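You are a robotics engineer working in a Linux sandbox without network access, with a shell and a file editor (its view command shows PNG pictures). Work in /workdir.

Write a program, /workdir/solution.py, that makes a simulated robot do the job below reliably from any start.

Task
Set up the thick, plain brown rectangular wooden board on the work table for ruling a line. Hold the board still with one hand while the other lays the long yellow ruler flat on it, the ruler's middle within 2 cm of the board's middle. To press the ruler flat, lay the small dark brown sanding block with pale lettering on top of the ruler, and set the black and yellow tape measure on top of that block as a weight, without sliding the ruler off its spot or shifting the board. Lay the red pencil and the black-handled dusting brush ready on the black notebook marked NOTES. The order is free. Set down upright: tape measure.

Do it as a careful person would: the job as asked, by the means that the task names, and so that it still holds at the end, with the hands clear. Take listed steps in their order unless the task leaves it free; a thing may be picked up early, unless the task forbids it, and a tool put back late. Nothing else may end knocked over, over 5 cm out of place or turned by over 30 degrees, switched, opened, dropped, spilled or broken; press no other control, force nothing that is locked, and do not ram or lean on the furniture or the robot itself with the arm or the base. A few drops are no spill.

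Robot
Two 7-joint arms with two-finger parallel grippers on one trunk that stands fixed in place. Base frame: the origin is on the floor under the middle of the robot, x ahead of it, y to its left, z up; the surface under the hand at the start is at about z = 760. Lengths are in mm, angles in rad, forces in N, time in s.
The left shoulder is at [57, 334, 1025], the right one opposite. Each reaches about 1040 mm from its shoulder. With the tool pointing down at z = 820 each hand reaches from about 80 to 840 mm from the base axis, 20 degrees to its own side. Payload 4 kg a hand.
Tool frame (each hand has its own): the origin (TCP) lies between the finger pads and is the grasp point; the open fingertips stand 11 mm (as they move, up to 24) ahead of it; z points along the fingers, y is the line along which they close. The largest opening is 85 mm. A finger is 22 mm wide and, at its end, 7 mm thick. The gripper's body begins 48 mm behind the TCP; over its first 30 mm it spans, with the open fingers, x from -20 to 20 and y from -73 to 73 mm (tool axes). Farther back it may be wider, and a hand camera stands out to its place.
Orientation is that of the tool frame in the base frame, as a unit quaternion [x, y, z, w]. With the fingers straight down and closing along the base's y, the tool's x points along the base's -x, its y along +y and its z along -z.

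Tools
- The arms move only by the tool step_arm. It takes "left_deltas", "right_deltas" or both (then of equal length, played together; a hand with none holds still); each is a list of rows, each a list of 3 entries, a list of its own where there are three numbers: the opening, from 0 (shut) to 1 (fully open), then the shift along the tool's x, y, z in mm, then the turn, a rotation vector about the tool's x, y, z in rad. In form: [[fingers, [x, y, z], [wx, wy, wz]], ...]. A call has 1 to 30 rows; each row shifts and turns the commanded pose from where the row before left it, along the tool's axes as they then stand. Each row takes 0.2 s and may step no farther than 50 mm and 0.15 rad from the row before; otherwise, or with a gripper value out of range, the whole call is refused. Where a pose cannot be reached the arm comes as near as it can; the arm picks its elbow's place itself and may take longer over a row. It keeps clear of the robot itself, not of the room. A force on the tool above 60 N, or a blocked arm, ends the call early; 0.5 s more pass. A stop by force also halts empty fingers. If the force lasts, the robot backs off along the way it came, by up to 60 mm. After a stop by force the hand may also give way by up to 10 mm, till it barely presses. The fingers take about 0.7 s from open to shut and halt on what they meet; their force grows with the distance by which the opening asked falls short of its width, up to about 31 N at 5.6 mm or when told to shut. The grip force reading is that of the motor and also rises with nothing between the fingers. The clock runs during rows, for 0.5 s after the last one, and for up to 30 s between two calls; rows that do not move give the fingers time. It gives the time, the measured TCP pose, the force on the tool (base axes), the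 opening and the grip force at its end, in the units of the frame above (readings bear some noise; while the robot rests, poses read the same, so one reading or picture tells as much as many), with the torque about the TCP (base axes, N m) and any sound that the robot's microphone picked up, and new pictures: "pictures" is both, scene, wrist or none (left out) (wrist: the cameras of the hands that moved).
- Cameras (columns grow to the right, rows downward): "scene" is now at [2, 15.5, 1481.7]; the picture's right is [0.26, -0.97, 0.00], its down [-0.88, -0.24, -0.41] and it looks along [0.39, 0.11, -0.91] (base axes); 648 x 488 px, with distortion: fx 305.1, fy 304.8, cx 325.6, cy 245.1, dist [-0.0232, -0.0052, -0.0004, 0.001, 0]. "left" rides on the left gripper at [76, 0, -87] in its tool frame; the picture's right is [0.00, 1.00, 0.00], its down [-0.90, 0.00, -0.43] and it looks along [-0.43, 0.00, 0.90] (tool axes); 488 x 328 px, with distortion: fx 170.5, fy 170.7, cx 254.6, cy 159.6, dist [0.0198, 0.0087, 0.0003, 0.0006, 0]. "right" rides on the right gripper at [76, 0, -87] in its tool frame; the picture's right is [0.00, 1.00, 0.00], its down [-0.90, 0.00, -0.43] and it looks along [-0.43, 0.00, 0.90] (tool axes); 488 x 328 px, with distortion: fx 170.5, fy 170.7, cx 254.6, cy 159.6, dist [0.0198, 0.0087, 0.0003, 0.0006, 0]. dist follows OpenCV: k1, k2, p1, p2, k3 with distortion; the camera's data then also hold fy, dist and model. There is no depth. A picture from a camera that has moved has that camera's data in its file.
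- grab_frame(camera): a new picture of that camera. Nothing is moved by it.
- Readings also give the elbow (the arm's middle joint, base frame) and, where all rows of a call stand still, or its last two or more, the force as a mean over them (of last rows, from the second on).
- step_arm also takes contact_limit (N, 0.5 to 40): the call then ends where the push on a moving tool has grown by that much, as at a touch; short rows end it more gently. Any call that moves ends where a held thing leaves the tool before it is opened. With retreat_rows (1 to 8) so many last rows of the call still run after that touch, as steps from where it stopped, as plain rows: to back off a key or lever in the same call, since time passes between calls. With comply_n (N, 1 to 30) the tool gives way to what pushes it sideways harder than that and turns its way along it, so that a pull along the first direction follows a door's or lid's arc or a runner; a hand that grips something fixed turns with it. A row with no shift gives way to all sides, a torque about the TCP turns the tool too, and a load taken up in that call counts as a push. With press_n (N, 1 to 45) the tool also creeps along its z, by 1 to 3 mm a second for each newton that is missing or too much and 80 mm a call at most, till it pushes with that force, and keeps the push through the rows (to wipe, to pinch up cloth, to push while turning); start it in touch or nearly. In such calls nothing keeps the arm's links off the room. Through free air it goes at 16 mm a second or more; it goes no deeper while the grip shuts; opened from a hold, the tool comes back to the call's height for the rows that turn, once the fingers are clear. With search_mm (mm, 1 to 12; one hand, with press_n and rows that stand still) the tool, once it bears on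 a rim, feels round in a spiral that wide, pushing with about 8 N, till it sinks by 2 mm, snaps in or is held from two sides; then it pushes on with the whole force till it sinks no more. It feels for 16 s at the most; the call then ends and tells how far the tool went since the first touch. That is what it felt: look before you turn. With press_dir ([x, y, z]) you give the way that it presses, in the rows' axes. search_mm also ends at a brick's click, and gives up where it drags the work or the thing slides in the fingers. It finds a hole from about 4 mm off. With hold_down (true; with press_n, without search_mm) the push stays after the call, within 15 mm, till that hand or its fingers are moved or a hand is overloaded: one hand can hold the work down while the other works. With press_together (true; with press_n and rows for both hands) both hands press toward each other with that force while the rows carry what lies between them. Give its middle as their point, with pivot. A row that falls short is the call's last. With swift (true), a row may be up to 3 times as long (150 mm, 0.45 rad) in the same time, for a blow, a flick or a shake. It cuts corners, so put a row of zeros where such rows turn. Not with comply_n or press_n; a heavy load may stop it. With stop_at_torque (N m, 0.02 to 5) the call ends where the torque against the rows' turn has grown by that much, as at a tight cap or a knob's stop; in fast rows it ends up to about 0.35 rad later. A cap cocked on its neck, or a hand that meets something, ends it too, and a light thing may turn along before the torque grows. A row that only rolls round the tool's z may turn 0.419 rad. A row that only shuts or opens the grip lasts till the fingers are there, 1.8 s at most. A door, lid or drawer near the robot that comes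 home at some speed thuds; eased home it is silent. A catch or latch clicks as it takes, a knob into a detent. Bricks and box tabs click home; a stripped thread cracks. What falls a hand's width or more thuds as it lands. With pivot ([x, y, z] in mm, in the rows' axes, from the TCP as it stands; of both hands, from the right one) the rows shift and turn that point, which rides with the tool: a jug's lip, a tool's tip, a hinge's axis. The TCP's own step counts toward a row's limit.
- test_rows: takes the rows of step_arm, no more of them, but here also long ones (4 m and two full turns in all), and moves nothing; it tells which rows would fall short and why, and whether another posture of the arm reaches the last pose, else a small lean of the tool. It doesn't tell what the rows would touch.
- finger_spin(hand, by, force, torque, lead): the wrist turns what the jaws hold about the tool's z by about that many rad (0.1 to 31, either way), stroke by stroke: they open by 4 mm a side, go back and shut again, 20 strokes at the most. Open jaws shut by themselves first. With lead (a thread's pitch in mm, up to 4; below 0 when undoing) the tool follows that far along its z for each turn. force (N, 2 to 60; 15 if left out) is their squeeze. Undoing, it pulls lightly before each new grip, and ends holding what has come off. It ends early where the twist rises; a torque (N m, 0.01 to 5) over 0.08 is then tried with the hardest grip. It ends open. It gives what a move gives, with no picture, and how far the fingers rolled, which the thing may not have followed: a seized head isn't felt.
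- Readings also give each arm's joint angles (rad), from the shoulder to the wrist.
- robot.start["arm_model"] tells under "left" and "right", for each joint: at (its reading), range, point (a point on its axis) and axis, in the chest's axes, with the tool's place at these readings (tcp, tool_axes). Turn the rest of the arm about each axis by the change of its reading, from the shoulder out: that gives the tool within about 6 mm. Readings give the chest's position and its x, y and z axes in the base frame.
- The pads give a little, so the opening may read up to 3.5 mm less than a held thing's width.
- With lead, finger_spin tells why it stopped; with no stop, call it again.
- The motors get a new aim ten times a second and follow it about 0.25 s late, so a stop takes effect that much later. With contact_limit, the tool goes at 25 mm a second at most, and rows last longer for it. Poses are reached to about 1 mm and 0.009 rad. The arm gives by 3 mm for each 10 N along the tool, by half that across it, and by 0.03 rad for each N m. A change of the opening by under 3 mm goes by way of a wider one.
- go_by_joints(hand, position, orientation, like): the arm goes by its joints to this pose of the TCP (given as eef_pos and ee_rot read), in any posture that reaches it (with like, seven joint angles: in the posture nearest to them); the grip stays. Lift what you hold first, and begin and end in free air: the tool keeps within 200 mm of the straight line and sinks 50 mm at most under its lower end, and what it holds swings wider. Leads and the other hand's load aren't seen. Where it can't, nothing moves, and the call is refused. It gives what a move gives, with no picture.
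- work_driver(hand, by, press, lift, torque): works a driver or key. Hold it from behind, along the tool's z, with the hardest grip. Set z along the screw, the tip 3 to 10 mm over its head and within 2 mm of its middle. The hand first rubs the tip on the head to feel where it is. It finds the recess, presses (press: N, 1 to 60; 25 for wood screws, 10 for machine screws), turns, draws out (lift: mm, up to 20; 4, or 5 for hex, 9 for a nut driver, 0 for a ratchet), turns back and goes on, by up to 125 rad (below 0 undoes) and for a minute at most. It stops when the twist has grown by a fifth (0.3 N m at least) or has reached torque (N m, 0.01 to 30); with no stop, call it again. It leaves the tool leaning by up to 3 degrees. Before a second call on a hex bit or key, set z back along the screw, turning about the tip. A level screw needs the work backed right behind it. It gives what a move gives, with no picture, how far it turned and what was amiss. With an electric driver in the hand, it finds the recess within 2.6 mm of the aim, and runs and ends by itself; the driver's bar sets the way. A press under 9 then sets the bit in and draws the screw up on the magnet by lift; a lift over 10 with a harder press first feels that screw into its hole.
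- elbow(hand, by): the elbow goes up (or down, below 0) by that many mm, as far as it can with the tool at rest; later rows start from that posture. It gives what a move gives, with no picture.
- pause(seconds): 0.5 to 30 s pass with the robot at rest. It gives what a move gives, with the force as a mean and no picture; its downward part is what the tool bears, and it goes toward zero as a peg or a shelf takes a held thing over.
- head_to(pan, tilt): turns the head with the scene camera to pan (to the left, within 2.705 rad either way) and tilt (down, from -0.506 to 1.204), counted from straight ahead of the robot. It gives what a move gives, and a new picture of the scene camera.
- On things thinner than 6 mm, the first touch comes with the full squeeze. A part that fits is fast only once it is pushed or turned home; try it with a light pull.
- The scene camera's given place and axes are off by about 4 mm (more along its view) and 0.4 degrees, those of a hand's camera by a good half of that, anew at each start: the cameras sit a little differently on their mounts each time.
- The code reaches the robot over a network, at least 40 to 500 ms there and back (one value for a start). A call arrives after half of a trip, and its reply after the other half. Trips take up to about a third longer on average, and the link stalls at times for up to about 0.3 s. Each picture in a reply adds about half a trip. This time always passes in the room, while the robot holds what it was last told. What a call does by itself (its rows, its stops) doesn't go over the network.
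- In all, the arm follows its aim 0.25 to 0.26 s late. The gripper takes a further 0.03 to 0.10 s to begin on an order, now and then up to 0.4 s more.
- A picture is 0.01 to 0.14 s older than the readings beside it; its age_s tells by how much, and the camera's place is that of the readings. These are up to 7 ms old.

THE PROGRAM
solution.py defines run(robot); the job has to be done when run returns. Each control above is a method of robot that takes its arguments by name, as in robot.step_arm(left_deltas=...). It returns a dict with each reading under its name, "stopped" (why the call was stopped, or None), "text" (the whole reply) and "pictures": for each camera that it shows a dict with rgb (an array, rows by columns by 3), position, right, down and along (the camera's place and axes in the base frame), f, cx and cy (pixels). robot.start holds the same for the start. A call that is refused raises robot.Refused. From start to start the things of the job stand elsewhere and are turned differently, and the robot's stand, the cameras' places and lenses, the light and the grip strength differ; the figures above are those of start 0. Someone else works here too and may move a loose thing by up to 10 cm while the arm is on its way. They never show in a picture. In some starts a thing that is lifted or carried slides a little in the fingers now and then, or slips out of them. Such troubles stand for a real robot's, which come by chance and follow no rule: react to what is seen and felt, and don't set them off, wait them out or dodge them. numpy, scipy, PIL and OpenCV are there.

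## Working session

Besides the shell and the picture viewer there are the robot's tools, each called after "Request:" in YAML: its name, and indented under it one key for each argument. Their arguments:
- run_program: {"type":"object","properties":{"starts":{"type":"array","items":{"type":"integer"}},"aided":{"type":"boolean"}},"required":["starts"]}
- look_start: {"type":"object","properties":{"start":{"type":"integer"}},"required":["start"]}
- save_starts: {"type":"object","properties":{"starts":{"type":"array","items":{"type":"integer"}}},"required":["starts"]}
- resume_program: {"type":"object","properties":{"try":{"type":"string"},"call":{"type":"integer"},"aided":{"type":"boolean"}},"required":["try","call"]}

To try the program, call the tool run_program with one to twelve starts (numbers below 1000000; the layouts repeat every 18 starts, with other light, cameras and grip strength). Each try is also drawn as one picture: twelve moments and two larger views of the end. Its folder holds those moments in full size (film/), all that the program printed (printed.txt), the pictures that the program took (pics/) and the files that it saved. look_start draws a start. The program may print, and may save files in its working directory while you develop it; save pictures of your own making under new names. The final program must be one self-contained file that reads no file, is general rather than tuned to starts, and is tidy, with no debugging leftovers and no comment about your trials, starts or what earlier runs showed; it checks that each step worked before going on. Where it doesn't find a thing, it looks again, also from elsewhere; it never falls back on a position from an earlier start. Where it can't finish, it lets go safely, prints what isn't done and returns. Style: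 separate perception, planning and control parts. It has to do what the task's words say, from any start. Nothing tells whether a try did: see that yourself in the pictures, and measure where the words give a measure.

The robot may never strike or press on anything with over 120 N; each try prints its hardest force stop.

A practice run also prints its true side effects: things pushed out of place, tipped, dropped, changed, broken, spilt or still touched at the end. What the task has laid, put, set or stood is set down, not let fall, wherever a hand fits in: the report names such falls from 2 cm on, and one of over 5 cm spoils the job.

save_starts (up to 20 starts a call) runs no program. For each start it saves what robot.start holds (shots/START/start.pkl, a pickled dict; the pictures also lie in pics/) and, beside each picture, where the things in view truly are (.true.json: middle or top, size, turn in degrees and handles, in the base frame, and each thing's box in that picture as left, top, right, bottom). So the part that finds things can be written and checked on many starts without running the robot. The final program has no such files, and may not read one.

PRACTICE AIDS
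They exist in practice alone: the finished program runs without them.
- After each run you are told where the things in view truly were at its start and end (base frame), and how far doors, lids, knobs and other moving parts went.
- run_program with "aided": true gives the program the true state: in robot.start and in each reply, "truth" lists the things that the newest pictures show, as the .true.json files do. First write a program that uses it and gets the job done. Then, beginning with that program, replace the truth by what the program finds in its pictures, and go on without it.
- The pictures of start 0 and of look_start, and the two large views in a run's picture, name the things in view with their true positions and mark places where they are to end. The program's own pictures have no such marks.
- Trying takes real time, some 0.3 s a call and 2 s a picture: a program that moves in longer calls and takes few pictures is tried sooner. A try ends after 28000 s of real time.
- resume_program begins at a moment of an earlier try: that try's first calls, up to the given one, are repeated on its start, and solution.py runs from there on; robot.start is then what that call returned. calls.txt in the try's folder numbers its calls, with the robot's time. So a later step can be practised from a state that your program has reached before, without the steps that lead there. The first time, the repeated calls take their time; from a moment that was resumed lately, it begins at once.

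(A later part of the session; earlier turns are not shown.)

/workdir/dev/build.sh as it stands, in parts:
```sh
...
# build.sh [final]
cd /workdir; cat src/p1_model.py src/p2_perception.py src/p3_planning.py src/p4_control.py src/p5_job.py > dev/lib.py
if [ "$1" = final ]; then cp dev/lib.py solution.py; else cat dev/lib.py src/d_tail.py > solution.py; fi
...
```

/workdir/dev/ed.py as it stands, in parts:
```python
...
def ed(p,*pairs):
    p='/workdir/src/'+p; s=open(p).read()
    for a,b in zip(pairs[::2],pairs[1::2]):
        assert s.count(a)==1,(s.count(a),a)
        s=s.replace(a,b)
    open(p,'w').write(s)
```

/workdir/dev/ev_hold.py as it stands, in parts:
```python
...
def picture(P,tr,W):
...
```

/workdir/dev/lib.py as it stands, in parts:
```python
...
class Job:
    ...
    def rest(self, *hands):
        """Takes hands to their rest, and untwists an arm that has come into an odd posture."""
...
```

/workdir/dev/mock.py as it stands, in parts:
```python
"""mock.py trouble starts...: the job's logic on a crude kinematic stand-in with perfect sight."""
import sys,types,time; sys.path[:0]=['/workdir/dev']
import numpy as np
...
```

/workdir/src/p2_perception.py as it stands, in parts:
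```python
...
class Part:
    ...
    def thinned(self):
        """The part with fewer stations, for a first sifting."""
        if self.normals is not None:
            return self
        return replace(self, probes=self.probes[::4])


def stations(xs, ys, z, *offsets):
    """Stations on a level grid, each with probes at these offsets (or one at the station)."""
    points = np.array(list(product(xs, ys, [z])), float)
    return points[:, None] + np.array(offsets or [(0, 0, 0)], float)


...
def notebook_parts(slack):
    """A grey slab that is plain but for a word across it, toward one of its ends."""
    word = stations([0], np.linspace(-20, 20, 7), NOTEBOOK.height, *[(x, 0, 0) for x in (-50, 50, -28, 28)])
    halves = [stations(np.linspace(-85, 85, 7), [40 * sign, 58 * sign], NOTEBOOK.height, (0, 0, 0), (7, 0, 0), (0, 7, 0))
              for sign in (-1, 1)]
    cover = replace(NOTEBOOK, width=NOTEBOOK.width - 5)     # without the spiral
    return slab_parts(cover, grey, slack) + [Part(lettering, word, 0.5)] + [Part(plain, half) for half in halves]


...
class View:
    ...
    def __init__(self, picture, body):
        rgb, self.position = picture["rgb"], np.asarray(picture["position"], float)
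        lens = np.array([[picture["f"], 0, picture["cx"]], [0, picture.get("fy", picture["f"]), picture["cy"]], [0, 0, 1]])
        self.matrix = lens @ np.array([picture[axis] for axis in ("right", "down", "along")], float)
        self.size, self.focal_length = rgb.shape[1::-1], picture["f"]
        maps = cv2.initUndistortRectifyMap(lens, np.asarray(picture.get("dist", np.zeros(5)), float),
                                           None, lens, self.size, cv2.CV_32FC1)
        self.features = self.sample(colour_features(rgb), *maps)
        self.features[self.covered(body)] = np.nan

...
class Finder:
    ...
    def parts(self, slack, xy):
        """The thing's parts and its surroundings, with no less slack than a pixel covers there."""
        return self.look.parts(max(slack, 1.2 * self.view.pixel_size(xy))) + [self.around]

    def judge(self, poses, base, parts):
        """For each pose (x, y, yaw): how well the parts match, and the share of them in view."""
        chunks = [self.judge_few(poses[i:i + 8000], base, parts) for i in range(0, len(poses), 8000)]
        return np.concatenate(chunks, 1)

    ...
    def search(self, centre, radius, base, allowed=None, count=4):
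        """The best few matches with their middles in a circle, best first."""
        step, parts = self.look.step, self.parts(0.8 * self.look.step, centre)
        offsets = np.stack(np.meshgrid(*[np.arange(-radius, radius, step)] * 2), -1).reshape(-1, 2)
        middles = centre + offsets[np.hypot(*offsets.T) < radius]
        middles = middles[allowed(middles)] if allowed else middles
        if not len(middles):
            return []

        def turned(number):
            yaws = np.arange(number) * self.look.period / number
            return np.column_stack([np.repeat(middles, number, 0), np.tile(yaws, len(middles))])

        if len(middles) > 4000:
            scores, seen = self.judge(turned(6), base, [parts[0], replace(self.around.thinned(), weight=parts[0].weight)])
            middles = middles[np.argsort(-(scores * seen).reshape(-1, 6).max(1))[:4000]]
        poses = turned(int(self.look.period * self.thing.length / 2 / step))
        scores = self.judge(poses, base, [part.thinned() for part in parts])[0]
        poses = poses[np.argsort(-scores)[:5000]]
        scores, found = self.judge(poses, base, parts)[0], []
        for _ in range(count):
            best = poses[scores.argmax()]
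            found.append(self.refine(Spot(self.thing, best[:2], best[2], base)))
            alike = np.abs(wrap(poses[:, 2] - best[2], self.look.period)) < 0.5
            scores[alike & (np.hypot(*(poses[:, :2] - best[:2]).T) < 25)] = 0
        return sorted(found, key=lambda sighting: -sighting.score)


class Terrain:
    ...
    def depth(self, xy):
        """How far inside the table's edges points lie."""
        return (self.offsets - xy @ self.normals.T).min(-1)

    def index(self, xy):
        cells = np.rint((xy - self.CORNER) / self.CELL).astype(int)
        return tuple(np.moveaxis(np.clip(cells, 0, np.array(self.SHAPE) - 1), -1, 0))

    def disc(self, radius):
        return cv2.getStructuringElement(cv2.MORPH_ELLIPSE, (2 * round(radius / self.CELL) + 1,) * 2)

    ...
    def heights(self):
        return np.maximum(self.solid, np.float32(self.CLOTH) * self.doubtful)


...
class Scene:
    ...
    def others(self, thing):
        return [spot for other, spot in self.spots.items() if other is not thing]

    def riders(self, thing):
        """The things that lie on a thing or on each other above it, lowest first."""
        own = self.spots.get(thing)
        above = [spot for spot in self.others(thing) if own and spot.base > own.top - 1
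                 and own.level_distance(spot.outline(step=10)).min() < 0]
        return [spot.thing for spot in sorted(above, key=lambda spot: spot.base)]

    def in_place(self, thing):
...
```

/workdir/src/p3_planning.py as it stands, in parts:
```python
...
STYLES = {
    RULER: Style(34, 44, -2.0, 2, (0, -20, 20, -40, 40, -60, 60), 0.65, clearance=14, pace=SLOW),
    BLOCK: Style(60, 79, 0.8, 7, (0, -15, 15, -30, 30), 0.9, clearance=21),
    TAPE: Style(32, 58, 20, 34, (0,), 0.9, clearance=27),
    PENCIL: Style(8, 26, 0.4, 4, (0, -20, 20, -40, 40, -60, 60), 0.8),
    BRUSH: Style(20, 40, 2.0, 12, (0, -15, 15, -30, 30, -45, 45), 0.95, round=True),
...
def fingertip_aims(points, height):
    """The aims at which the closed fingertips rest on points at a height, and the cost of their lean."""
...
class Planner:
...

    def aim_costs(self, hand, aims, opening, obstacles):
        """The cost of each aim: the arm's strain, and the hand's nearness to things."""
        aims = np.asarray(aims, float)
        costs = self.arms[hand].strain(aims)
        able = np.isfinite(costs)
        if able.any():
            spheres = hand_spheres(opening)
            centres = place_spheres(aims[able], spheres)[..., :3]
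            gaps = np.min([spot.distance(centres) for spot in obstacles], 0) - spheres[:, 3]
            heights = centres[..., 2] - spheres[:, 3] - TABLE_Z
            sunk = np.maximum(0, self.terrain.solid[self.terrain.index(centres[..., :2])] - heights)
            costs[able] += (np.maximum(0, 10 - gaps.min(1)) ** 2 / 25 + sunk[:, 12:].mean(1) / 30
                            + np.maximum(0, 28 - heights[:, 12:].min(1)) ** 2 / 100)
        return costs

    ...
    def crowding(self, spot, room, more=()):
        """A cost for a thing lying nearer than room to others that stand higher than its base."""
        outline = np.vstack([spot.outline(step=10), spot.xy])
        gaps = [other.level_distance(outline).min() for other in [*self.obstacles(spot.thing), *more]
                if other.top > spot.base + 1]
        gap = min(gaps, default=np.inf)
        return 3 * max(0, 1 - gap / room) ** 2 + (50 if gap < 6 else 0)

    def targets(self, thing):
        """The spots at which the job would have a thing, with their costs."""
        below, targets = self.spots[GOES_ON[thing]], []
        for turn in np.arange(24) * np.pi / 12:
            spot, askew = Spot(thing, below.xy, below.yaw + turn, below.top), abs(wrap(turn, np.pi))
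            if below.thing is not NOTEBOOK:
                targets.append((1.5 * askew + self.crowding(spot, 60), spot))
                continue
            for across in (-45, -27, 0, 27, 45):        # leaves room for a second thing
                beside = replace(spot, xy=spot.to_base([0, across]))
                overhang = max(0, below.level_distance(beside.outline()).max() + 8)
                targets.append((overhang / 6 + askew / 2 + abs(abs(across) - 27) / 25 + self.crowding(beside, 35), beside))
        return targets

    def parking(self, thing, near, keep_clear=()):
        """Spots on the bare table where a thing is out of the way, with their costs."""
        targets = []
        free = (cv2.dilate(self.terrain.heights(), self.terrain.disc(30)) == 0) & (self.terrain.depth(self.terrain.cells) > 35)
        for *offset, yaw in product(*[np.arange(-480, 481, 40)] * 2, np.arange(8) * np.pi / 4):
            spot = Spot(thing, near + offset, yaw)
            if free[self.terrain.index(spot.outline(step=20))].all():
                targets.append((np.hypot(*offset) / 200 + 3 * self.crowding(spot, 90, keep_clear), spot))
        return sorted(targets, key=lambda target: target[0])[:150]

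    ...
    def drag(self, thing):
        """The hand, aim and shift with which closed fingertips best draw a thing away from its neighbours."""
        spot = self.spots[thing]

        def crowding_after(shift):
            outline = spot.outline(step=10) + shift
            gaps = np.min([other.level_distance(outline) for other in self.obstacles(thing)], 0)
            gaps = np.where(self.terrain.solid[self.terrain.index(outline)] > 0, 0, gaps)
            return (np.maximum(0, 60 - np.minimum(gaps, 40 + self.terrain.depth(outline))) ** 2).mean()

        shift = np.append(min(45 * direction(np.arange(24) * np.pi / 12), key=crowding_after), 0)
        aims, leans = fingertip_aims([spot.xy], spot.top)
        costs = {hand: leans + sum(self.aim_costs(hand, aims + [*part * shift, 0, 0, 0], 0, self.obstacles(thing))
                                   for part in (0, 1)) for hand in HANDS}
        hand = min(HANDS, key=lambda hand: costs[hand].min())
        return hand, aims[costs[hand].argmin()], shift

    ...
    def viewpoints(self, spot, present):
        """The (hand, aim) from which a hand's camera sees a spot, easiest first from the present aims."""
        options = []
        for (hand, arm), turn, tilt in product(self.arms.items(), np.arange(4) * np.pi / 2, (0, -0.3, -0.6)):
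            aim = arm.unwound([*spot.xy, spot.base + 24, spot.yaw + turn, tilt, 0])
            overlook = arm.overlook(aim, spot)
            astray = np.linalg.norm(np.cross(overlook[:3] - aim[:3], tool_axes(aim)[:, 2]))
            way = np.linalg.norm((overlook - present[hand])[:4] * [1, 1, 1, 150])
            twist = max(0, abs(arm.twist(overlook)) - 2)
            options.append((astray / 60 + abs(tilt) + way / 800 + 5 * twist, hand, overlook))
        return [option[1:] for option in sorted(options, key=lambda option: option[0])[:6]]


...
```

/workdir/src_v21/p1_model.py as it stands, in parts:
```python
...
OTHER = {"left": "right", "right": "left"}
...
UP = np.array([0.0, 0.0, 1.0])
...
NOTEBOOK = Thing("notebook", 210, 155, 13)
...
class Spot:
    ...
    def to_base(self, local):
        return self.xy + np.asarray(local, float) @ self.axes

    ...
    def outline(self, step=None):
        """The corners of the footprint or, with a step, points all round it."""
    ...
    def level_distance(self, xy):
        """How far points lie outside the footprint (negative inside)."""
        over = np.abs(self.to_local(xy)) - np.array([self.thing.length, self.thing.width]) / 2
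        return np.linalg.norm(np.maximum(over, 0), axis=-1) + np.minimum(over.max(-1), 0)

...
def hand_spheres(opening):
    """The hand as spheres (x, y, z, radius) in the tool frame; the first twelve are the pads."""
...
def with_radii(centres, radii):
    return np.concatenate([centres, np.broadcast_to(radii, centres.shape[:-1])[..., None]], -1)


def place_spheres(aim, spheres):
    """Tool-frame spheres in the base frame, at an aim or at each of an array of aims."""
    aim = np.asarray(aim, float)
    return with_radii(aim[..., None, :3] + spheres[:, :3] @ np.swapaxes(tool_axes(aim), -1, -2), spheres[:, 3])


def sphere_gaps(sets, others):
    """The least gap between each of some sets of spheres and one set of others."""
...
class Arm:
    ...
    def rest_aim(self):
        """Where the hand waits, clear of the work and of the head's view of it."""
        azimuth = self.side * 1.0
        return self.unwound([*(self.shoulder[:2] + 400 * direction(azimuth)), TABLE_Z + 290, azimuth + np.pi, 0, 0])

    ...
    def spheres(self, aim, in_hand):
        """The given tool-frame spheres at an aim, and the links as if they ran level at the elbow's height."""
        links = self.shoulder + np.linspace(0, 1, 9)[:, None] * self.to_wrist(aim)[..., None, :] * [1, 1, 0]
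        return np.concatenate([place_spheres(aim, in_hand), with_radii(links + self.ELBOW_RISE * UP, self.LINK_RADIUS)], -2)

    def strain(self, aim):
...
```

```bash
cd /workdir && cat > /tmp/e5.py <<'EOF'
import sys; sys.path.insert(0,'/workdir/dev')
from ed import ed
ed('p1_model.py',
'''        return np.concatenate([place_spheres(aim, in_hand), with_radii(links + self.ELBOW_RISE * UP, self.LINK_RADIUS)], -2)
''','''        links = with_radii(links + self.ELBOW_RISE * UP, self.LINK_RADIUS)
        return np.concatenate([place_spheres(aim, in_hand), links], -2)
''')
ed('p2_perception.py',
'''        own = self.spots.get(thing)
        above = [spot for spot in self.others(thing) if own and spot.base > own.top - 1
                 and own.level_distance(spot.outline(step=10)).min() < 0]
        return [spot.thing for spot in sorted(above, key=lambda spot: spot.base)]
''','''        pile = [self.spots[thing]] if thing in self.spots else []
        for spot in sorted(self.others(thing), key=lambda spot: spot.base):
            if any(abs(spot.base - lower.top) < 1 and lower.level_distance(spot.outline(step=10)).min() < 0
                   for lower in pile):
                pile.append(spot)
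        return [spot.thing for spot in pile[1:]]
''',
'''    halves = [stations(np.linspace(-85, 85, 7), [40 * sign, 58 * sign], NOTEBOOK.height, (0, 0, 0), (7, 0, 0), (0, 7, 0))
              for sign in (-1, 1)]
''','''    halves = [stations(np.linspace(-85, 85, 7), ys, NOTEBOOK.height, (0, 0, 0), (7, 0, 0), (0, 7, 0))
              for ys in ([-40, -58], [40, 58])]
''',
'''        lens = np.array([[picture["f"], 0, picture["cx"]], [0, picture.get("fy", picture["f"]), picture["cy"]], [0, 0, 1]])
''','''        lens = np.array([[picture["f"], 0, picture["cx"]],
                         [0, picture.get("fy", picture["f"]), picture["cy"]],
                         [0, 0, 1]])
''',
'''            scores, seen = self.judge(turned(6), base, [parts[0], replace(self.around.thinned(), weight=parts[0].weight)])
''','''            around = replace(self.around.thinned(), weight=parts[0].weight)
            scores, seen = self.judge(turned(6), base, [parts[0], around])
''')
ed('p3_planning.py',
'''                targets.append((overhang / 6 + askew / 2 + abs(abs(across) - 27) / 25 + self.crowding(beside, 35), beside))
''','''                cost = overhang / 6 + askew / 2 + abs(abs(across) - 27) / 25 + self.crowding(beside, 35)
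                targets.append((cost, beside))
''',
'''        targets = []
        free = (cv2.dilate(self.terrain.heights(), self.terrain.disc(30)) == 0) & (self.terrain.depth(self.terrain.cells) > 35)
''','''        targets, terrain = [], self.terrain
        free = (cv2.dilate(terrain.heights(), terrain.disc(30)) == 0) & (terrain.depth(terrain.cells) > 35)
''',
'''            if free[self.terrain.index(spot.outline(step=20))].all():''','''            if free[terrain.index(spot.outline(step=20))].all():''',
'''    def aim_costs(self, hand, aims, opening, obstacles):
        """The cost of each aim: the arm's strain, and the hand's nearness to things."""
''','''    def intrusion(self, hand, aims):
        """A cost for an arm coming near the other one at its rest."""
        other, wrist = self.arms[OTHER[hand]], hand_spheres(0)[-3:]
        gaps = sphere_gaps(self.arms[hand].spheres(aims, wrist), other.spheres(other.rest_aim(), wrist))
        return np.maximum(0, 40 - gaps) / 10

    def aim_costs(self, hand, aims, opening, obstacles):
        """The cost of each aim: the arm's strain, and its nearness to things and to the other arm."""
''',
'''                            + np.maximum(0, 28 - heights[:, 12:].min(1)) ** 2 / 100)
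''','''                            + np.maximum(0, 28 - heights[:, 12:].min(1)) ** 2 / 100 + self.intrusion(hand, aims[able]))
''',
'''            options.append((astray / 60 + abs(tilt) + way / 800 + 5 * twist, hand, overlook))
''','''            cost = astray / 60 + abs(tilt) + way / 800 + 5 * twist + self.intrusion(hand, overlook)
            options.append((cost, hand, overlook))
''',
'''        aims, leans = fingertip_aims([spot.xy], spot.top)
''','''        aims, leans = fingertip_aims(spot.to_base([(along, 0) for along in STYLES[thing].offsets]), spot.top)
''')
EOF
python3 /tmp/e5.py && dev/build.sh && awk 'length>120{print FILENAME":"FNR": "length}' src/p[1-5]*.py; (python3 dev/mock.py 1 0 1 2 3 4 5 6 7 8  > /tmp/m1 2>&1 & python3 dev/mock.py 1 9 10 11 12 13 14 15 16 17 > /tmp/m2 2>&1; wait); cat /tmp/m1 /tmp/m2 | grep "OK\|FAILED\|GAP\|Error" | cut -c1-200
```

```text
0 OK clock 232 cpu 13 least gap 60
1 OK clock 201 cpu 7 least gap 44
2 OK clock 250 cpu 17 least gap 59
3 OK clock 183 cpu 10 least gap 46
4 OK clock 251 cpu 13 least gap 46
5 OK clock 317 cpu 21 least gap 47
6 OK clock 202 cpu 10 least gap 47
7 OK clock 198 cpu 8 least gap 34
8 OK clock 309 cpu 9 least gap 60
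9 OK clock 200 cpu 12 least gap 39
10 OK clock 207 cpu 9 least gap 35
11 FAILED clock 505 cpu 17 least gap 51
12 OK clock 236 cpu 15 least gap 60
13 OK clock 205 cpu 7 least gap 48
14 OK clock 236 cpu 13 least gap 40
15 OK clock 206 cpu 8 least gap 32
16 FAILED clock 241 cpu 12 least gap 73
17 OK clock 288 cpu 18 least gap 31
```

Request:
run_program:
  starts: [200,201,202,203,204,205,206,207,208]
  aided: true

```text
start 200: the program ran to its end; ended at 259 s after 122 calls; force stops 0; side effects: none; picture: runs/026_start200/film.png
truly, at the start (base frame, mm): ruler middle [306.0, 521.0, 761.0], turned -90.0 degrees; mahogany blank middle [330.0, 80.0, 775.0], turned -90.0 degrees; sanding block middle [785.0, -330.0, 766.0], turned -86.0 degrees; tape measure middle [340.0, 241.0, 793.0], turned -81.0 degrees; pencil middle [201.0, 149.0, 764.0], turned 92.0 degrees; notebook middle [344.0, -209.0, 766.0], turned -55.0 degrees; dusting brush middle [647.0, 107.0, 771.0], turned -15.0 degrees; oil spray button middle [660.0, -200.0, 877.0], slid to -0.0 (shut 0.0, open 5.0); microfibre cloth middle [591.0, -144.0, 778.0], its own corners [[521.0, -85.0, 793.0], [537.0, -217.0, 763.0], [678.0, -159.0, 777.0], [642.0, -93.0, 786.0]], 43% lying open; fretboard oil bottle middle [660.0, -200.0, 813.0], turned 175.0 degrees; file case lid middle [621.0, -12.0, 763.0], turned to 180.0 degrees (shut 0.0, open 180.0); parts box lid middle [710.0, -188.0, 783.0], turned -84.0 degrees; small parts box middle [710.0, -188.0, 770.0], turned -84.0 degrees; nut file middle [664.0, -17.0, 766.0], turned -89.0 degrees; wrench case lid middle [620.0, 307.0, 765.0], turned to 180.0 degrees (shut 0.0, open 180.0); file case middle [679.0, -12.0, 766.0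], turned -90.0 degrees
truly, at the end (base frame, mm): ruler middle [330.0, 80.0, 791.0], turned -90.0 degrees; mahogany blank middle [330.0, 80.0, 775.0], turned -90.0 degrees; sanding block middle [330.0, 85.0, 799.0], turned 0.0 degrees; tape measure middle [335.0, 78.0, 839.0], turned 89.0 degrees; pencil middle [332.0, -195.0, 777.0], turned 35.0 degrees; notebook middle [344.0, -209.0, 766.0], turned -55.0 degrees; dusting brush middle [368.0, -237.0, 784.0], turned 34.0 degrees; bench tuner middle [510.0, 925.0, 777.0], turned -82.0 degrees
truly, parts that move: oil spray button slides from 0 (shut) to 5 (open) mm: -0 at the start, -0 to -0 on the way, -0 at the end; file case lid turns from 0 (shut) to 180 (open) degrees: 180 at the start, 180 to 180 on the way, 180 at the end; wrench case lid turns from 0 (shut) to 180 (open) degrees: 180 at the start, 180 to 180 on the way, 180 at the end; sanitiser lid turns from 0 (shut) to 100 (open) degrees: -0 at the start, -0 to -0 on the way, -0 at the end; sanitiser start button slides from 0 (shut) to 1 (open) mm: -0 at the start, -0 to -0 on the way, -0 at the end; winder chuck turns from 0 (shut) to 360 (open) degrees: -0 at the start, -0 to -0 on the way, -0 at the end; winder trigger slides from 0 (shut) to 4 (open) mm: -0 at the start, -0 to -0 on the way, -0 at the end; sixth tuning peg turns from 0 (shut) to 360 (open) degrees: 0 at the start, 0 to 0 on the way, 0 at the end
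Done.

start 201: the program ran to its end; ended at 255 s after 122 calls; force stops 0; side effects: none; picture: runs/026_start201/film.png
truly, at the start (base frame, mm): ruler middle [276.0, 382.0, 761.0], turned -90.0 degrees; mahogany blank middle [283.0, 84.0, 775.0], turned 1.0 degrees; sanding block middle [785.0, -330.0, 766.0], turned -86.0 degrees; tape measure middle [212.0, 235.0, 793.0], turned 170.0 degrees; pencil middle [275.0, -40.0, 764.0], turned 174.0 degrees; notebook middle [330.0, -205.0, 766.0], turned -77.0 degrees; dusting brush middle [647.0, 107.0, 771.0], turned -15.0 degrees; oil spray button middle [660.0, -200.0, 877.0], slid to -0.0 (shut 0.0, open 5.0); wrench case lid middle [620.0, 307.0, 765.0], turned to 180.0 degrees (shut 0.0, open 180.0); long hex key middle [635.0, 283.0, 766.0], turned -67.0 degrees; guitar pick middle [619.0, 313.0, 764.0], turned -85.0 degrees; long hex bit middle [675.0, 280.0, 783.0], turned -90.0 degrees; long hex bit middle [683.0, 280.0, 783.0], turned -90.0 degrees; long hex bit middle [691.0, 280.0, 783.0], turned -90.0 degrees; short hex bit middle [694.0, 336.0, 784.0], turned -90.0 degrees; microfibre cloth middle [591.0, -144.0, 778.0], its own corners [[521.0, -85.0, 793.0], [537.0, -217.0, 763.0], [678.0, -159.0, 777.0], [642.0, -93.0, 786.0]], 43% lying open
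truly, at the end (base frame, mm): ruler middle [284.0, 82.0, 791.0], turned -178.0 degrees; mahogany blank middle [283.0, 84.0, 775.0], turned 1.0 degrees; sanding block middle [286.0, 83.0, 799.0], turned -88.0 degrees; tape measure middle [291.0, 82.0, 839.0], turned -178.0 degrees; pencil middle [342.0, -234.0, 777.0], turned -167.0 degrees; notebook middle [330.0, -205.0, 766.0], turned -77.0 degrees; dusting brush middle [332.0, -180.0, 784.0], turned 13.0 degrees; bench tuner middle [510.0, 925.0, 777.0], turned -82.0 degrees
truly, parts that move: oil spray button slides from 0 (shut) to 5 (open) mm: -0 at the start, -0 to -0 on the way, -0 at the end; wrench case lid turns from 0 (shut) to 180 (open) degrees: 180 at the start, 180 to 180 on the way, 180 at the end; winder chuck turns from 0 (shut) to 360 (open) degrees: -0 at the start, -0 to -0 on the way, -0 at the end; sanitiser lid turns from 0 (shut) to 100 (open) degrees: -0 at the start, -0 to -0 on the way, -0 at the end; file case lid turns from 0 (shut) to 180 (open) degrees: 180 at the start, 180 to 180 on the way, 180 at the end; sanitiser start button slides from 0 (shut) to 1 (open) mm: -0 at the start, -0 to -0 on the way, -0 at the end; sixth tuning peg turns from 0 (shut) to 360 (open) degrees: 0 at the start, 0 to 0 on the way, 0 at the end; fourth tuning peg turns from 0 (shut) to 360 (open) degrees: 0 at the start, 0 to 0 on the way, 0 at the end
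Done.

start 202: the program ran to its end; ended at 690 s after 299 calls; force stops 0; side effects: tape measure tipped; picture: runs/026_start202/film.png
truly, at the start (base frame, mm): ruler middle [289.0, 564.0, 761.0], turned -90.0 degrees; mahogany blank middle [269.0, 179.0, 775.0], turned 7.0 degrees; sanding block middle [785.0, -280.0, 766.0], turned -86.0 degrees; tape measure middle [395.0, 425.0, 793.0], turned -5.0 degrees; pencil middle [381.0, -37.0, 764.0], turned 94.0 degrees; notebook middle [258.0, -150.0, 766.0], turned 13.0 degrees; dusting brush middle [647.0, 157.0, 771.0], turned -15.0 degrees; oil spray button middle [661.0, -150.0, 877.0], slid to -0.0 (shut 0.0, open 5.0); long hex key middle [635.0, 333.0, 766.0], turned -67.0 degrees; wrench case lid middle [620.0, 357.0, 765.0], turned to 180.0 degrees (shut 0.0, open 180.0); long hex bit middle [675.0, 330.0, 783.0], turned -90.0 degrees; guitar pick middle [619.0, 364.0, 764.0], turned -85.0 degrees; long hex bit middle [683.0, 330.0, 783.0], turned -90.0 degrees; long hex bit middle [691.0, 330.0, 783.0], turned -90.0 degrees; microfibre cloth middle [591.0, -94.0, 778.0], its own corners [[521.0, -35.0, 793.0], [537.0, -167.0, 763.0], [679.0, -108.0, 777.0], [642.0, -43.0, 786.0]], 43% lying open; fretboard oil bottle middle [661.0, -150.0, 813.0], turned 175.0 degrees
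truly, at the end (base frame, mm): ruler middle [289.0, 564.0, 761.0], turned -90.0 degrees; mahogany blank middle [269.0, 179.0, 775.0], turned 7.0 degrees; sanding block middle [785.0, -280.0, 766.0], turned -86.0 degrees; tape measure middle [415.0, 215.0, 777.0], turned 2.0 degrees; pencil middle [255.0, -109.0, 777.0], turned 103.0 degrees; notebook middle [279.0, -96.0, 766.0], turned 13.0 degrees; dusting brush middle [307.0, -97.0, 784.0], turned -77.0 degrees; winder chuck middle [604.0, 546.0, 785.0], turned to -0.0 degrees (shut 0.0, open 360.0); grey table runner middle [587.0, 520.0, 761.0], turned -93.0 degrees
truly, parts that move: oil spray button slides from 0 (shut) to 5 (open) mm: -0 at the start, -0 to -0 on the way, -0 at the end; wrench case lid turns from 0 (shut) to 180 (open) degrees: 180 at the start, 180 to 180 on the way, 180 at the end; sanitiser lid turns from 0 (shut) to 100 (open) degrees: -0 at the start, -0 to -0 on the way, -0 at the end; winder chuck turns from 0 (shut) to 360 (open) degrees: -0 at the start, -0 to -0 on the way, -0 at the end; sanitiser start button slides from 0 (shut) to 1 (open) mm: -0 at the start, -0 to -0 on the way, -0 at the end; file case lid turns from 0 (shut) to 180 (open) degrees: 180 at the start, 180 to 180 on the way, 180 at the end
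Setback: the notebook has moved.
Setback: the tape measure slipped out of the fingers.
Setback: the tape measure has moved.
Setback: the tape measure has moved.
Setback: the fingers met the tape measure.
Setback: the tape measure has moved.
Setback: the tape measure has moved.
Setback: the tape measure has moved.
Setback: the tape measure has moved.
Setback: the tape measure has moved.
Setback: the tape measure has moved.
Setback: the tape measure has moved.
Setback: the tape measure has moved.
Setback: the tape measure has moved.
Setback: the tape measure has moved.
Setback: the tape measure has moved.
Setback: the tape measure has moved.
Setback: the tape measure has moved.
Setback: the tape measure has moved.
Setback: the tape measure has moved.
Setback: the tape measure has moved.
Setback: the tape measure has moved.
Setback: the tape measure has moved.
Setback: the tape measure has moved.
Setback: the tape measure has moved.
Setback: the tape measure has moved.
Not done: the ruler is not seen to lie on the board.
Not done: the sanding block is not seen to lie on the ruler.
Not done: the tape measure is not seen to lie on the sanding block.

start 203: the program ran to its end; ended at 274 s after 121 calls; force stops 0; side effects: none; picture: runs/026_start203/film.png
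truly, at the start (base frame, mm): ruler middle [246.0, 437.0, 761.0], turned -90.0 degrees; mahogany blank middle [336.0, 160.0, 775.0], turned -172.0 degrees; sanding block middle [835.0, -280.0, 766.0], turned -86.0 degrees; tape measure middle [450.0, 424.0, 793.0], turned -36.0 degrees; pencil middle [326.0, -71.0, 764.0], turned 78.0 degrees; notebook middle [454.0, -151.0, 766.0], turned -9.0 degrees; dusting brush middle [697.0, 157.0, 771.0], turned -15.0 degrees; oil spray button middle [711.0, -150.0, 877.0], slid to -0.0 (shut 0.0, open 5.0); microfibre cloth middle [641.0, -94.0, 778.0], its own corners [[571.0, -35.0, 793.0], [587.0, -167.0, 763.0], [729.0, -108.0, 777.0], [692.0, -43.0, 786.0]], 43% lying open; wrench case lid middle [670.0, 357.0, 765.0], turned to 180.0 degrees (shut 0.0, open 180.0); guitar pick middle [669.0, 364.0, 764.0], turned -85.0 degrees; long hex key middle [685.0, 333.0, 766.0], turned -67.0 degrees; sanitiser lid middle [653.0, 474.0, 781.0], turned to -0.0 degrees (shut 0.0, open 100.0); fretboard oil bottle middle [711.0, -150.0, 813.0], turned 175.0 degrees; long hex bit middle [725.0, 330.0, 783.0], turned -90.0 degrees; sanitiser start button middle [682.0, 476.0, 787.0], slid to -0.0 (shut 0.0, open 1.0)
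truly, at the end (base frame, mm): ruler middle [338.0, 160.0, 791.0], turned -171.0 degrees; mahogany blank middle [336.0, 160.0, 775.0], turned -172.0 degrees; sanding block middle [338.0, 160.0, 799.0], turned -81.0 degrees; tape measure middle [331.0, 159.0, 839.0], turned 8.0 degrees; pencil middle [432.0, -151.0, 777.0], turned 83.0 degrees; notebook middle [454.0, -151.0, 766.0], turned -9.0 degrees; dusting brush middle [482.0, -157.0, 784.0], turned -99.0 degrees
truly, parts that move: oil spray button slides from 0 (shut) to 5 (open) mm: -0 at the start, -0 to -0 on the way, -0 at the end; wrench case lid turns from 0 (shut) to 180 (open) degrees: 180 at the start, 180 to 180 on the way, 180 at the end; sanitiser lid turns from 0 (shut) to 100 (open) degrees: -0 at the start, -0 to -0 on the way, -0 at the end; sanitiser start button slides from 0 (shut) to 1 (open) mm: -0 at the start, -0 to -0 on the way, -0 at the end; file case lid turns from 0 (shut) to 180 (open) degrees: 180 at the start, 180 to 180 on the way, 180 at the end; winder chuck turns from 0 (shut) to 360 (open) degrees: -0 at the start, -0 to -0 on the way, -0 at the end; winder trigger slides from 0 (shut) to 4 (open) mm: -0 at the start, -0 to -0 on the way, -0 at the end; sixth tuning peg turns from 0 (shut) to 360 (open) degrees: 0 at the start, 0 to 0 on the way, 0 at the end
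Done.

start 204: the program ran to its end; ended at 274 s after 121 calls; force stops 0; side effects: none; picture: runs/026_start204/film.png
truly, at the start (base frame, mm): ruler middle [351.0, 556.0, 761.0], turned -90.0 degrees; mahogany blank middle [312.0, 95.0, 775.0], turned 12.0 degrees; sanding block middle [785.0, -280.0, 766.0], turned -86.0 degrees; tape measure middle [331.0, 243.0, 793.0], turned -41.0 degrees; pencil middle [401.0, -13.0, 764.0], turned -179.0 degrees; notebook middle [340.0, -158.0, 766.0], turned -101.0 degrees; dusting brush middle [647.0, 157.0, 771.0], turned -15.0 degrees; oil spray button middle [660.0, -150.0, 877.0], slid to -0.0 (shut 0.0, open 5.0); fretboard oil bottle middle [660.0, -150.0, 813.0], turned 175.0 degrees; microfibre cloth middle [591.0, -94.0, 778.0], its own corners [[521.0, -35.0, 793.0], [537.0, -167.0, 763.0], [678.0, -109.0, 777.0], [642.0, -43.0, 786.0]], 43% lying open; long hex key middle [635.0, 333.0, 766.0], turned -67.0 degrees; parts box lid middle [710.0, -138.0, 783.0], turned -84.0 degrees; wrench case lid middle [620.0, 357.0, 765.0], turned to 180.0 degrees (shut 0.0, open 180.0); long hex bit middle [675.0, 330.0, 783.0], turned -90.0 degrees; long hex bit middle [683.0, 330.0, 783.0], turned -90.0 degrees; guitar pick middle [619.0, 363.0, 764.0], turned -85.0 degrees
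truly, at the end (base frame, mm): ruler middle [311.0, 99.0, 791.0], turned -169.0 degrees; mahogany blank middle [312.0, 95.0, 775.0], turned 12.0 degrees; sanding block middle [305.0, 100.0, 799.0], turned -79.0 degrees; tape measure middle [302.0, 102.0, 839.0], turned 11.0 degrees; pencil middle [336.0, -186.0, 777.0], turned 170.0 degrees; notebook middle [340.0, -158.0, 766.0], turned -101.0 degrees; dusting brush middle [347.0, -131.0, 784.0], turned -10.0 degrees; winder chuck middle [604.0, 546.0, 785.0], turned to -0.0 degrees (shut 0.0, open 360.0); grey table runner middle [587.0, 520.0, 761.0], turned -93.0 degrees
truly, parts that move: oil spray button slides from 0 (shut) to 5 (open) mm: -0 at the start, -0 to -0 on the way, -0 at the end; wrench case lid turns from 0 (shut) to 180 (open) degrees: 180 at the start, 180 to 180 on the way, 180 at the end; sanitiser lid turns from 0 (shut) to 100 (open) degrees: -0 at the start, -0 to -0 on the way, -0 at the end; winder chuck turns from 0 (shut) to 360 (open) degrees: -0 at the start, -0 to -0 on the way, -0 at the end; file case lid turns from 0 (shut) to 180 (open) degrees: 180 at the start, 180 to 180 on the way, 180 at the end; winder trigger slides from 0 (shut) to 4 (open) mm: -0 at the start, -0 to -0 on the way, -0 at the end; sanitiser start button slides from 0 (shut) to 1 (open) mm: -0 at the start, -0 to -0 on the way, -0 at the end; sixth tuning peg turns from 0 (shut) to 360 (open) degrees: 0 at the start, 0 to 0 on the way, 0 at the end
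Setback: the pencil slipped out of the fingers.
Done.

start 205: the program ran to its end; ended at 591 s after 304 calls; force stops 0; side effects: none; picture: runs/026_start205/film.png
truly, at the start (base frame, mm): ruler middle [283.0, 403.0, 761.0], turned -90.0 degrees; mahogany blank middle [330.0, 80.0, 775.0], turned -90.0 degrees; sanding block middle [785.0, -330.0, 766.0], turned -86.0 degrees; tape measure middle [389.0, 353.0, 793.0], turned -156.0 degrees; pencil middle [224.0, -57.0, 764.0], turned 98.0 degrees; notebook middle [370.0, -192.0, 766.0], turned 88.0 degrees; dusting brush middle [647.0, 107.0, 771.0], turned -15.0 degrees; oil spray button middle [661.0, -200.0, 877.0], slid to -0.0 (shut 0.0, open 5.0); fretboard oil bottle middle [661.0, -200.0, 813.0], turned 175.0 degrees; microfibre cloth middle [591.0, -144.0, 778.0], its own corners [[521.0, -85.0, 793.0], [537.0, -217.0, 763.0], [679.0, -158.0, 777.0], [642.0, -93.0, 786.0]], 43% lying open; parts box lid middle [710.0, -188.0, 783.0], turned -84.0 degrees; wrench case lid middle [620.0, 307.0, 765.0], turned to 180.0 degrees (shut 0.0, open 180.0); long hex key middle [635.0, 283.0, 766.0], turned -67.0 degrees; guitar pick middle [619.0, 314.0, 764.0], turned -85.0 degrees; small parts box middle [710.0, -188.0, 770.0], turned -84.0 degrees; long hex bit middle [675.0, 280.0, 783.0], turned -90.0 degrees
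truly, at the end (base frame, mm): ruler middle [330.0, 77.0, 791.0], turned -90.0 degrees; mahogany blank middle [330.0, 80.0, 775.0], turned -90.0 degrees; sanding block middle [332.0, 77.0, 799.0], turned 0.0 degrees; tape measure middle [334.0, 81.0, 839.0], turned -90.0 degrees; pencil middle [375.0, -158.0, 777.0], turned 178.0 degrees; notebook middle [370.0, -192.0, 766.0], turned 88.0 degrees; dusting brush middle [375.0, -216.0, 784.0], turned -2.0 degrees; bench tuner middle [510.0, 925.0, 777.0], turned -82.0 degrees
truly, parts that move: oil spray button slides from 0 (shut) to 5 (open) mm: -0 at the start, -0 to -0 on the way, -0 at the end; wrench case lid turns from 0 (shut) to 180 (open) degrees: 180 at the start, 180 to 180 on the way, 180 at the end; winder chuck turns from 0 (shut) to 360 (open) degrees: -0 at the start, -0 to -0 on the way, -0 at the end; sanitiser lid turns from 0 (shut) to 100 (open) degrees: -0 at the start, -0 to -0 on the way, -0 at the end; file case lid turns from 0 (shut) to 180 (open) degrees: 180 at the start, 180 to 180 on the way, 180 at the end; sanitiser start button slides from 0 (shut) to 1 (open) mm: -0 at the start, -0 to -0 on the way, -0 at the end; winder trigger slides from 0 (shut) to 4 (open) mm: -0 at the start, -0 to -0 on the way, -0 at the end; sixth tuning peg turns from 0 (shut) to 360 (open) degrees: 0 at the start, 0 to 0 on the way, 0 at the end
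Setback: the ruler slipped out of the fingers.
Setback: the board is not where it was.
Setback: the ruler has moved.
Setback: the sanding block has moved.
Setback: the sanding block slipped out of the fingers.
Done.

start 206: the program ran to its end; ended at 284 s after 129 calls; force stops 0; side effects: none; picture: runs/026_start206/film.png
truly, at the start (base frame, mm): ruler middle [848.0, 497.0, 761.0], turned -135.0 degrees; mahogany blank middle [674.0, 152.0, 775.0], turned -44.0 degrees; sanding block middle [746.0, -435.0, 766.0], turned -131.0 degrees; tape measure middle [682.0, 312.0, 793.0], turned 173.0 degrees; pencil middle [566.0, 135.0, 764.0], turned 139.0 degrees; notebook middle [538.0, -40.0, 766.0], turned 36.0 degrees; dusting brush middle [958.0, -28.0, 771.0], turned -60.0 degrees; oil spray button middle [750.0, -255.0, 877.0], slid to -0.0 (shut 0.0, open 5.0); microfibre cloth middle [741.0, -166.0, 778.0], its own corners [[732.0, -74.0, 793.0], [650.0, -179.0, 763.0], [792.0, -238.0, 777.0], [813.0, -166.0, 786.0]], 43% lying open; fretboard oil bottle middle [750.0, -255.0, 813.0], turned 130.0 degrees; parts box lid middle [793.0, -281.0, 783.0], turned -129.0 degrees; small parts box middle [793.0, -281.0, 770.0], turned -129.0 degrees; wax block middle [794.0, -321.0, 770.0], turned -135.0 degrees; file case lid middle [855.0, -94.0, 763.0], turned to 180.0 degrees (shut 0.0, open 180.0); guitar pick middle [841.0, -318.0, 763.0], turned -75.0 degrees; radius gauge middle [858.0, -275.0, 765.0], turned -40.0 degrees
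truly, at the end (base frame, mm): ruler middle [673.0, 152.0, 791.0], turned 137.0 degrees; mahogany blank middle [674.0, 152.0, 775.0], turned -44.0 degrees; sanding block middle [674.0, 151.0, 799.0], turned -103.0 degrees; tape measure middle [680.0, 152.0, 839.0], turned 167.0 degrees; pencil middle [521.0, -51.0, 777.0], turned 126.0 degrees; notebook middle [538.0, -40.0, 766.0], turned 36.0 degrees; dusting brush middle [565.0, -24.0, 784.0], turned -53.0 degrees
truly, parts that move: oil spray button slides from 0 (shut) to 5 (open) mm: -0 at the start, -0 to -0 on the way, -0 at the end; file case lid turns from 0 (shut) to 180 (open) degrees: 180 at the start, 180 to 180 on the way, 180 at the end; wrench case lid turns from 0 (shut) to 180 (open) degrees: 180 at the start, 180 to 180 on the way, 180 at the end; fourth tuning peg turns from 0 (shut) to 360 (open) degrees: 0 at the start, 0 to 0 on the way, 0 at the end; sixth tuning peg turns from 0 (shut) to 360 (open) degrees: 0 at the start, 0 to 0 on the way, 0 at the end; fifth tuning peg turns from 0 (shut) to 360 (open) degrees: 0 at the start, 0 to 0 on the way, 0 at the end; third tuning peg turns from 0 (shut) to 360 (open) degrees: 0 at the start, 0 to 0 on the way, 0 at the end; second tuning peg turns from 0 (shut) to 360 (open) degrees: 0 at the start, 0 to 0 on the way, 0 at the end
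Setback: the sanding block has moved.
Done.

start 207: the program ran to its end; ended at 591 s after 297 calls; force stops 0; side effects: none; picture: runs/026_start207/film.png
truly, at the start (base frame, mm): ruler middle [219.0, 538.0, 761.0], turned -90.0 degrees; mahogany blank middle [273.0, 156.0, 775.0], turned 157.0 degrees; sanding block middle [785.0, -280.0, 766.0], turned -86.0 degrees; tape measure middle [364.0, 484.0, 793.0], turned -24.0 degrees; pencil middle [320.0, -10.0, 764.0], turned 0.0 degrees; notebook middle [357.0, -157.0, 766.0], turned -14.0 degrees; dusting brush middle [647.0, 157.0, 771.0], turned -15.0 degrees; oil spray button middle [660.0, -150.0, 877.0], slid to -0.0 (shut 0.0, open 5.0); microfibre cloth middle [591.0, -94.0, 778.0], its own corners [[521.0, -35.0, 793.0], [537.0, -167.0, 763.0], [678.0, -109.0, 777.0], [642.0, -43.0, 786.0]], 43% lying open; fretboard oil bottle middle [660.0, -150.0, 813.0], turned 175.0 degrees; file case lid middle [621.0, 38.0, 763.0], turned to 180.0 degrees (shut 0.0, open 180.0); tuner power button middle [539.0, 943.0, 795.0], slid to -0.0 (shut 0.0, open 2.0); winder chuck middle [604.0, 546.0, 785.0], turned to -0.0 degrees (shut 0.0, open 360.0); parts box lid middle [710.0, -138.0, 783.0], turned -84.0 degrees; small parts box middle [710.0, -138.0, 770.0], turned -84.0 degrees; grey table runner middle [587.0, 520.0, 761.0], turned -93.0 degrees
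truly, at the end (base frame, mm): ruler middle [280.0, 66.0, 791.0], turned 172.0 degrees; mahogany blank middle [278.0, 66.0, 775.0], turned 157.0 degrees; sanding block middle [289.0, 66.0, 799.0], turned -98.0 degrees; tape measure middle [283.0, 69.0, 839.0], turned -7.0 degrees; pencil middle [329.0, -153.0, 777.0], turned 76.0 degrees; notebook middle [357.0, -157.0, 766.0], turned -14.0 degrees; dusting brush middle [385.0, -162.0, 784.0], turned -104.0 degrees; winder chuck middle [604.0, 546.0, 785.0], turned to -0.0 degrees (shut 0.0, open 360.0); grey table runner middle [587.0, 521.0, 761.0], turned -93.0 degrees
truly, parts that move: oil spray button slides from 0 (shut) to 5 (open) mm: -0 at the start, -0 to -0 on the way, -0 at the end; file case lid turns from 0 (shut) to 180 (open) degrees: 180 at the start, 180 to 180 on the way, 180 at the end; tuner power button slides from 0 (shut) to 2 (open) mm: -0 at the start, -0 to -0 on the way, -0 at the end; winder chuck turns from 0 (shut) to 360 (open) degrees: -0 at the start, -0 to -0 on the way, -0 at the end; sanitiser lid turns from 0 (shut) to 100 (open) degrees: -0 at the start, -0 to -0 on the way, -0 at the end; sanitiser start button slides from 0 (shut) to 1 (open) mm: -0 at the start, -0 to -0 on the way, -0 at the end; wrench case lid turns from 0 (shut) to 180 (open) degrees: 180 at the start, 180 to 180 on the way, 180 at the end; winder trigger slides from 0 (shut) to 4 (open) mm: -0 at the start, -0 to -0 on the way, -0 at the end
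Setback: the board has moved.
Setback: the ruler slipped out of the fingers.
Setback: the ruler slipped out of the fingers.
Setback: the ruler slipped out of the fingers.
Setback: the fingers met the ruler.
Setback: the board is not where it was.
Setback: the fingers met the ruler.
Done.

start 208: the program ran to its end; ended at 542 s after 301 calls; force stops 0; side effects: tape measure tipped; picture: runs/026_start208/film.png
truly, at the start (base frame, mm): ruler middle [309.0, 332.0, 761.0], turned -90.0 degrees; mahogany blank middle [385.0, 44.0, 775.0], turned 81.0 degrees; sanding block middle [885.0, -430.0, 766.0], turned -86.0 degrees; tape measure middle [439.0, 317.0, 793.0], turned -107.0 degrees; pencil middle [299.0, -206.0, 764.0], turned -94.0 degrees; notebook middle [490.0, -216.0, 766.0], turned 33.0 degrees; dusting brush middle [747.0, 7.0, 771.0], turned -15.0 degrees; long hex key middle [735.0, 183.0, 766.0], turned -67.0 degrees; wrench case lid middle [720.0, 207.0, 765.0], turned to 180.0 degrees (shut 0.0, open 180.0); guitar pick middle [719.0, 213.0, 764.0], turned -85.0 degrees; long hex bit middle [775.0, 180.0, 783.0], turned -90.0 degrees; oil spray button middle [760.0, -300.0, 877.0], slid to -0.0 (shut 0.0, open 5.0); long hex bit middle [783.0, 180.0, 783.0], turned -90.0 degrees; long hex bit middle [791.0, 180.0, 783.0], turned -90.0 degrees; microfibre cloth middle [691.0, -244.0, 778.0], its own corners [[621.0, -185.0, 793.0], [637.0, -317.0, 763.0], [778.0, -259.0, 777.0], [742.0, -193.0, 786.0]], 43% lying open; sanitiser lid middle [704.0, 324.0, 781.0], turned to -0.0 degrees (shut 0.0, open 100.0)
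truly, at the end (base frame, mm): ruler middle [385.0, 43.0, 791.0], turned -99.0 degrees; mahogany blank middle [385.0, 44.0, 775.0], turned 81.0 degrees; sanding block middle [382.0, 46.0, 815.0], turned 170.0 degrees; tape measure middle [437.0, 53.0, 807.0], turned -100.0 degrees; pencil middle [469.0, -219.0, 777.0], turned -57.0 degrees; notebook middle [490.0, -216.0, 766.0], turned 33.0 degrees; dusting brush middle [516.0, -203.0, 784.0], turned -58.0 degrees
truly, parts that move: wrench case lid turns from 0 (shut) to 180 (open) degrees: 180 at the start, 180 to 180 on the way, 180 at the end; oil spray button slides from 0 (shut) to 5 (open) mm: -0 at the start, -0 to -0 on the way, -0 at the end; sanitiser lid turns from 0 (shut) to 100 (open) degrees: -0 at the start, -0 to -0 on the way, -0 at the end; winder chuck turns from 0 (shut) to 360 (open) degrees: -0 at the start, -0 to -0 on the way, -0 at the end; file case lid turns from 0 (shut) to 180 (open) degrees: 180 at the start, 180 to 180 on the way, 180 at the end; sanitiser start button slides from 0 (shut) to 1 (open) mm: -0 at the start, -0 to -0 on the way, -0 at the end; sixth tuning peg turns from 0 (shut) to 360 (open) degrees: 0 at the start, 0 to 0 on the way, 0 at the end; fourth tuning peg turns from 0 (shut) to 360 (open) degrees: 0 at the start, 0 to 0 on the way, 0 at the end
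Setback: the ruler slipped out of the fingers.
Setback: the sanding block is not where it was.
Setback: the sanding block has moved.
Setback: the sanding block is not where it was.
Setback: the sanding block is not where it was.
Setback: the sanding block is not where it was.
Setback: the sanding block is not where it was.
Setback: the sanding block is not where it was.
Setback: the sanding block is not where it was.
Setback: the sanding block is not where it was.
Setback: the sanding block is not where it was.
Setback: the sanding block is not where it was.
Setback: the sanding block is not where it was.
Setback: the sanding block is not where it was.
Setback: the sanding block is not where it was.
Setback: the sanding block is not where it was.
Setback: the sanding block is not where it was.
Setback: the sanding block is not where it was.
Setback: the sanding block is not where it was.
Setback: the sanding block is not where it was.
Setback: the sanding block is not where it was.
Setback: the sanding block is not where it was.
Setback: the sanding block is not where it was.
Setback: the sanding block is not where it was.
Not done: the sanding block is not seen to lie on the ruler.
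Not done: the tape measure is not seen to lie on the sanding block.
```

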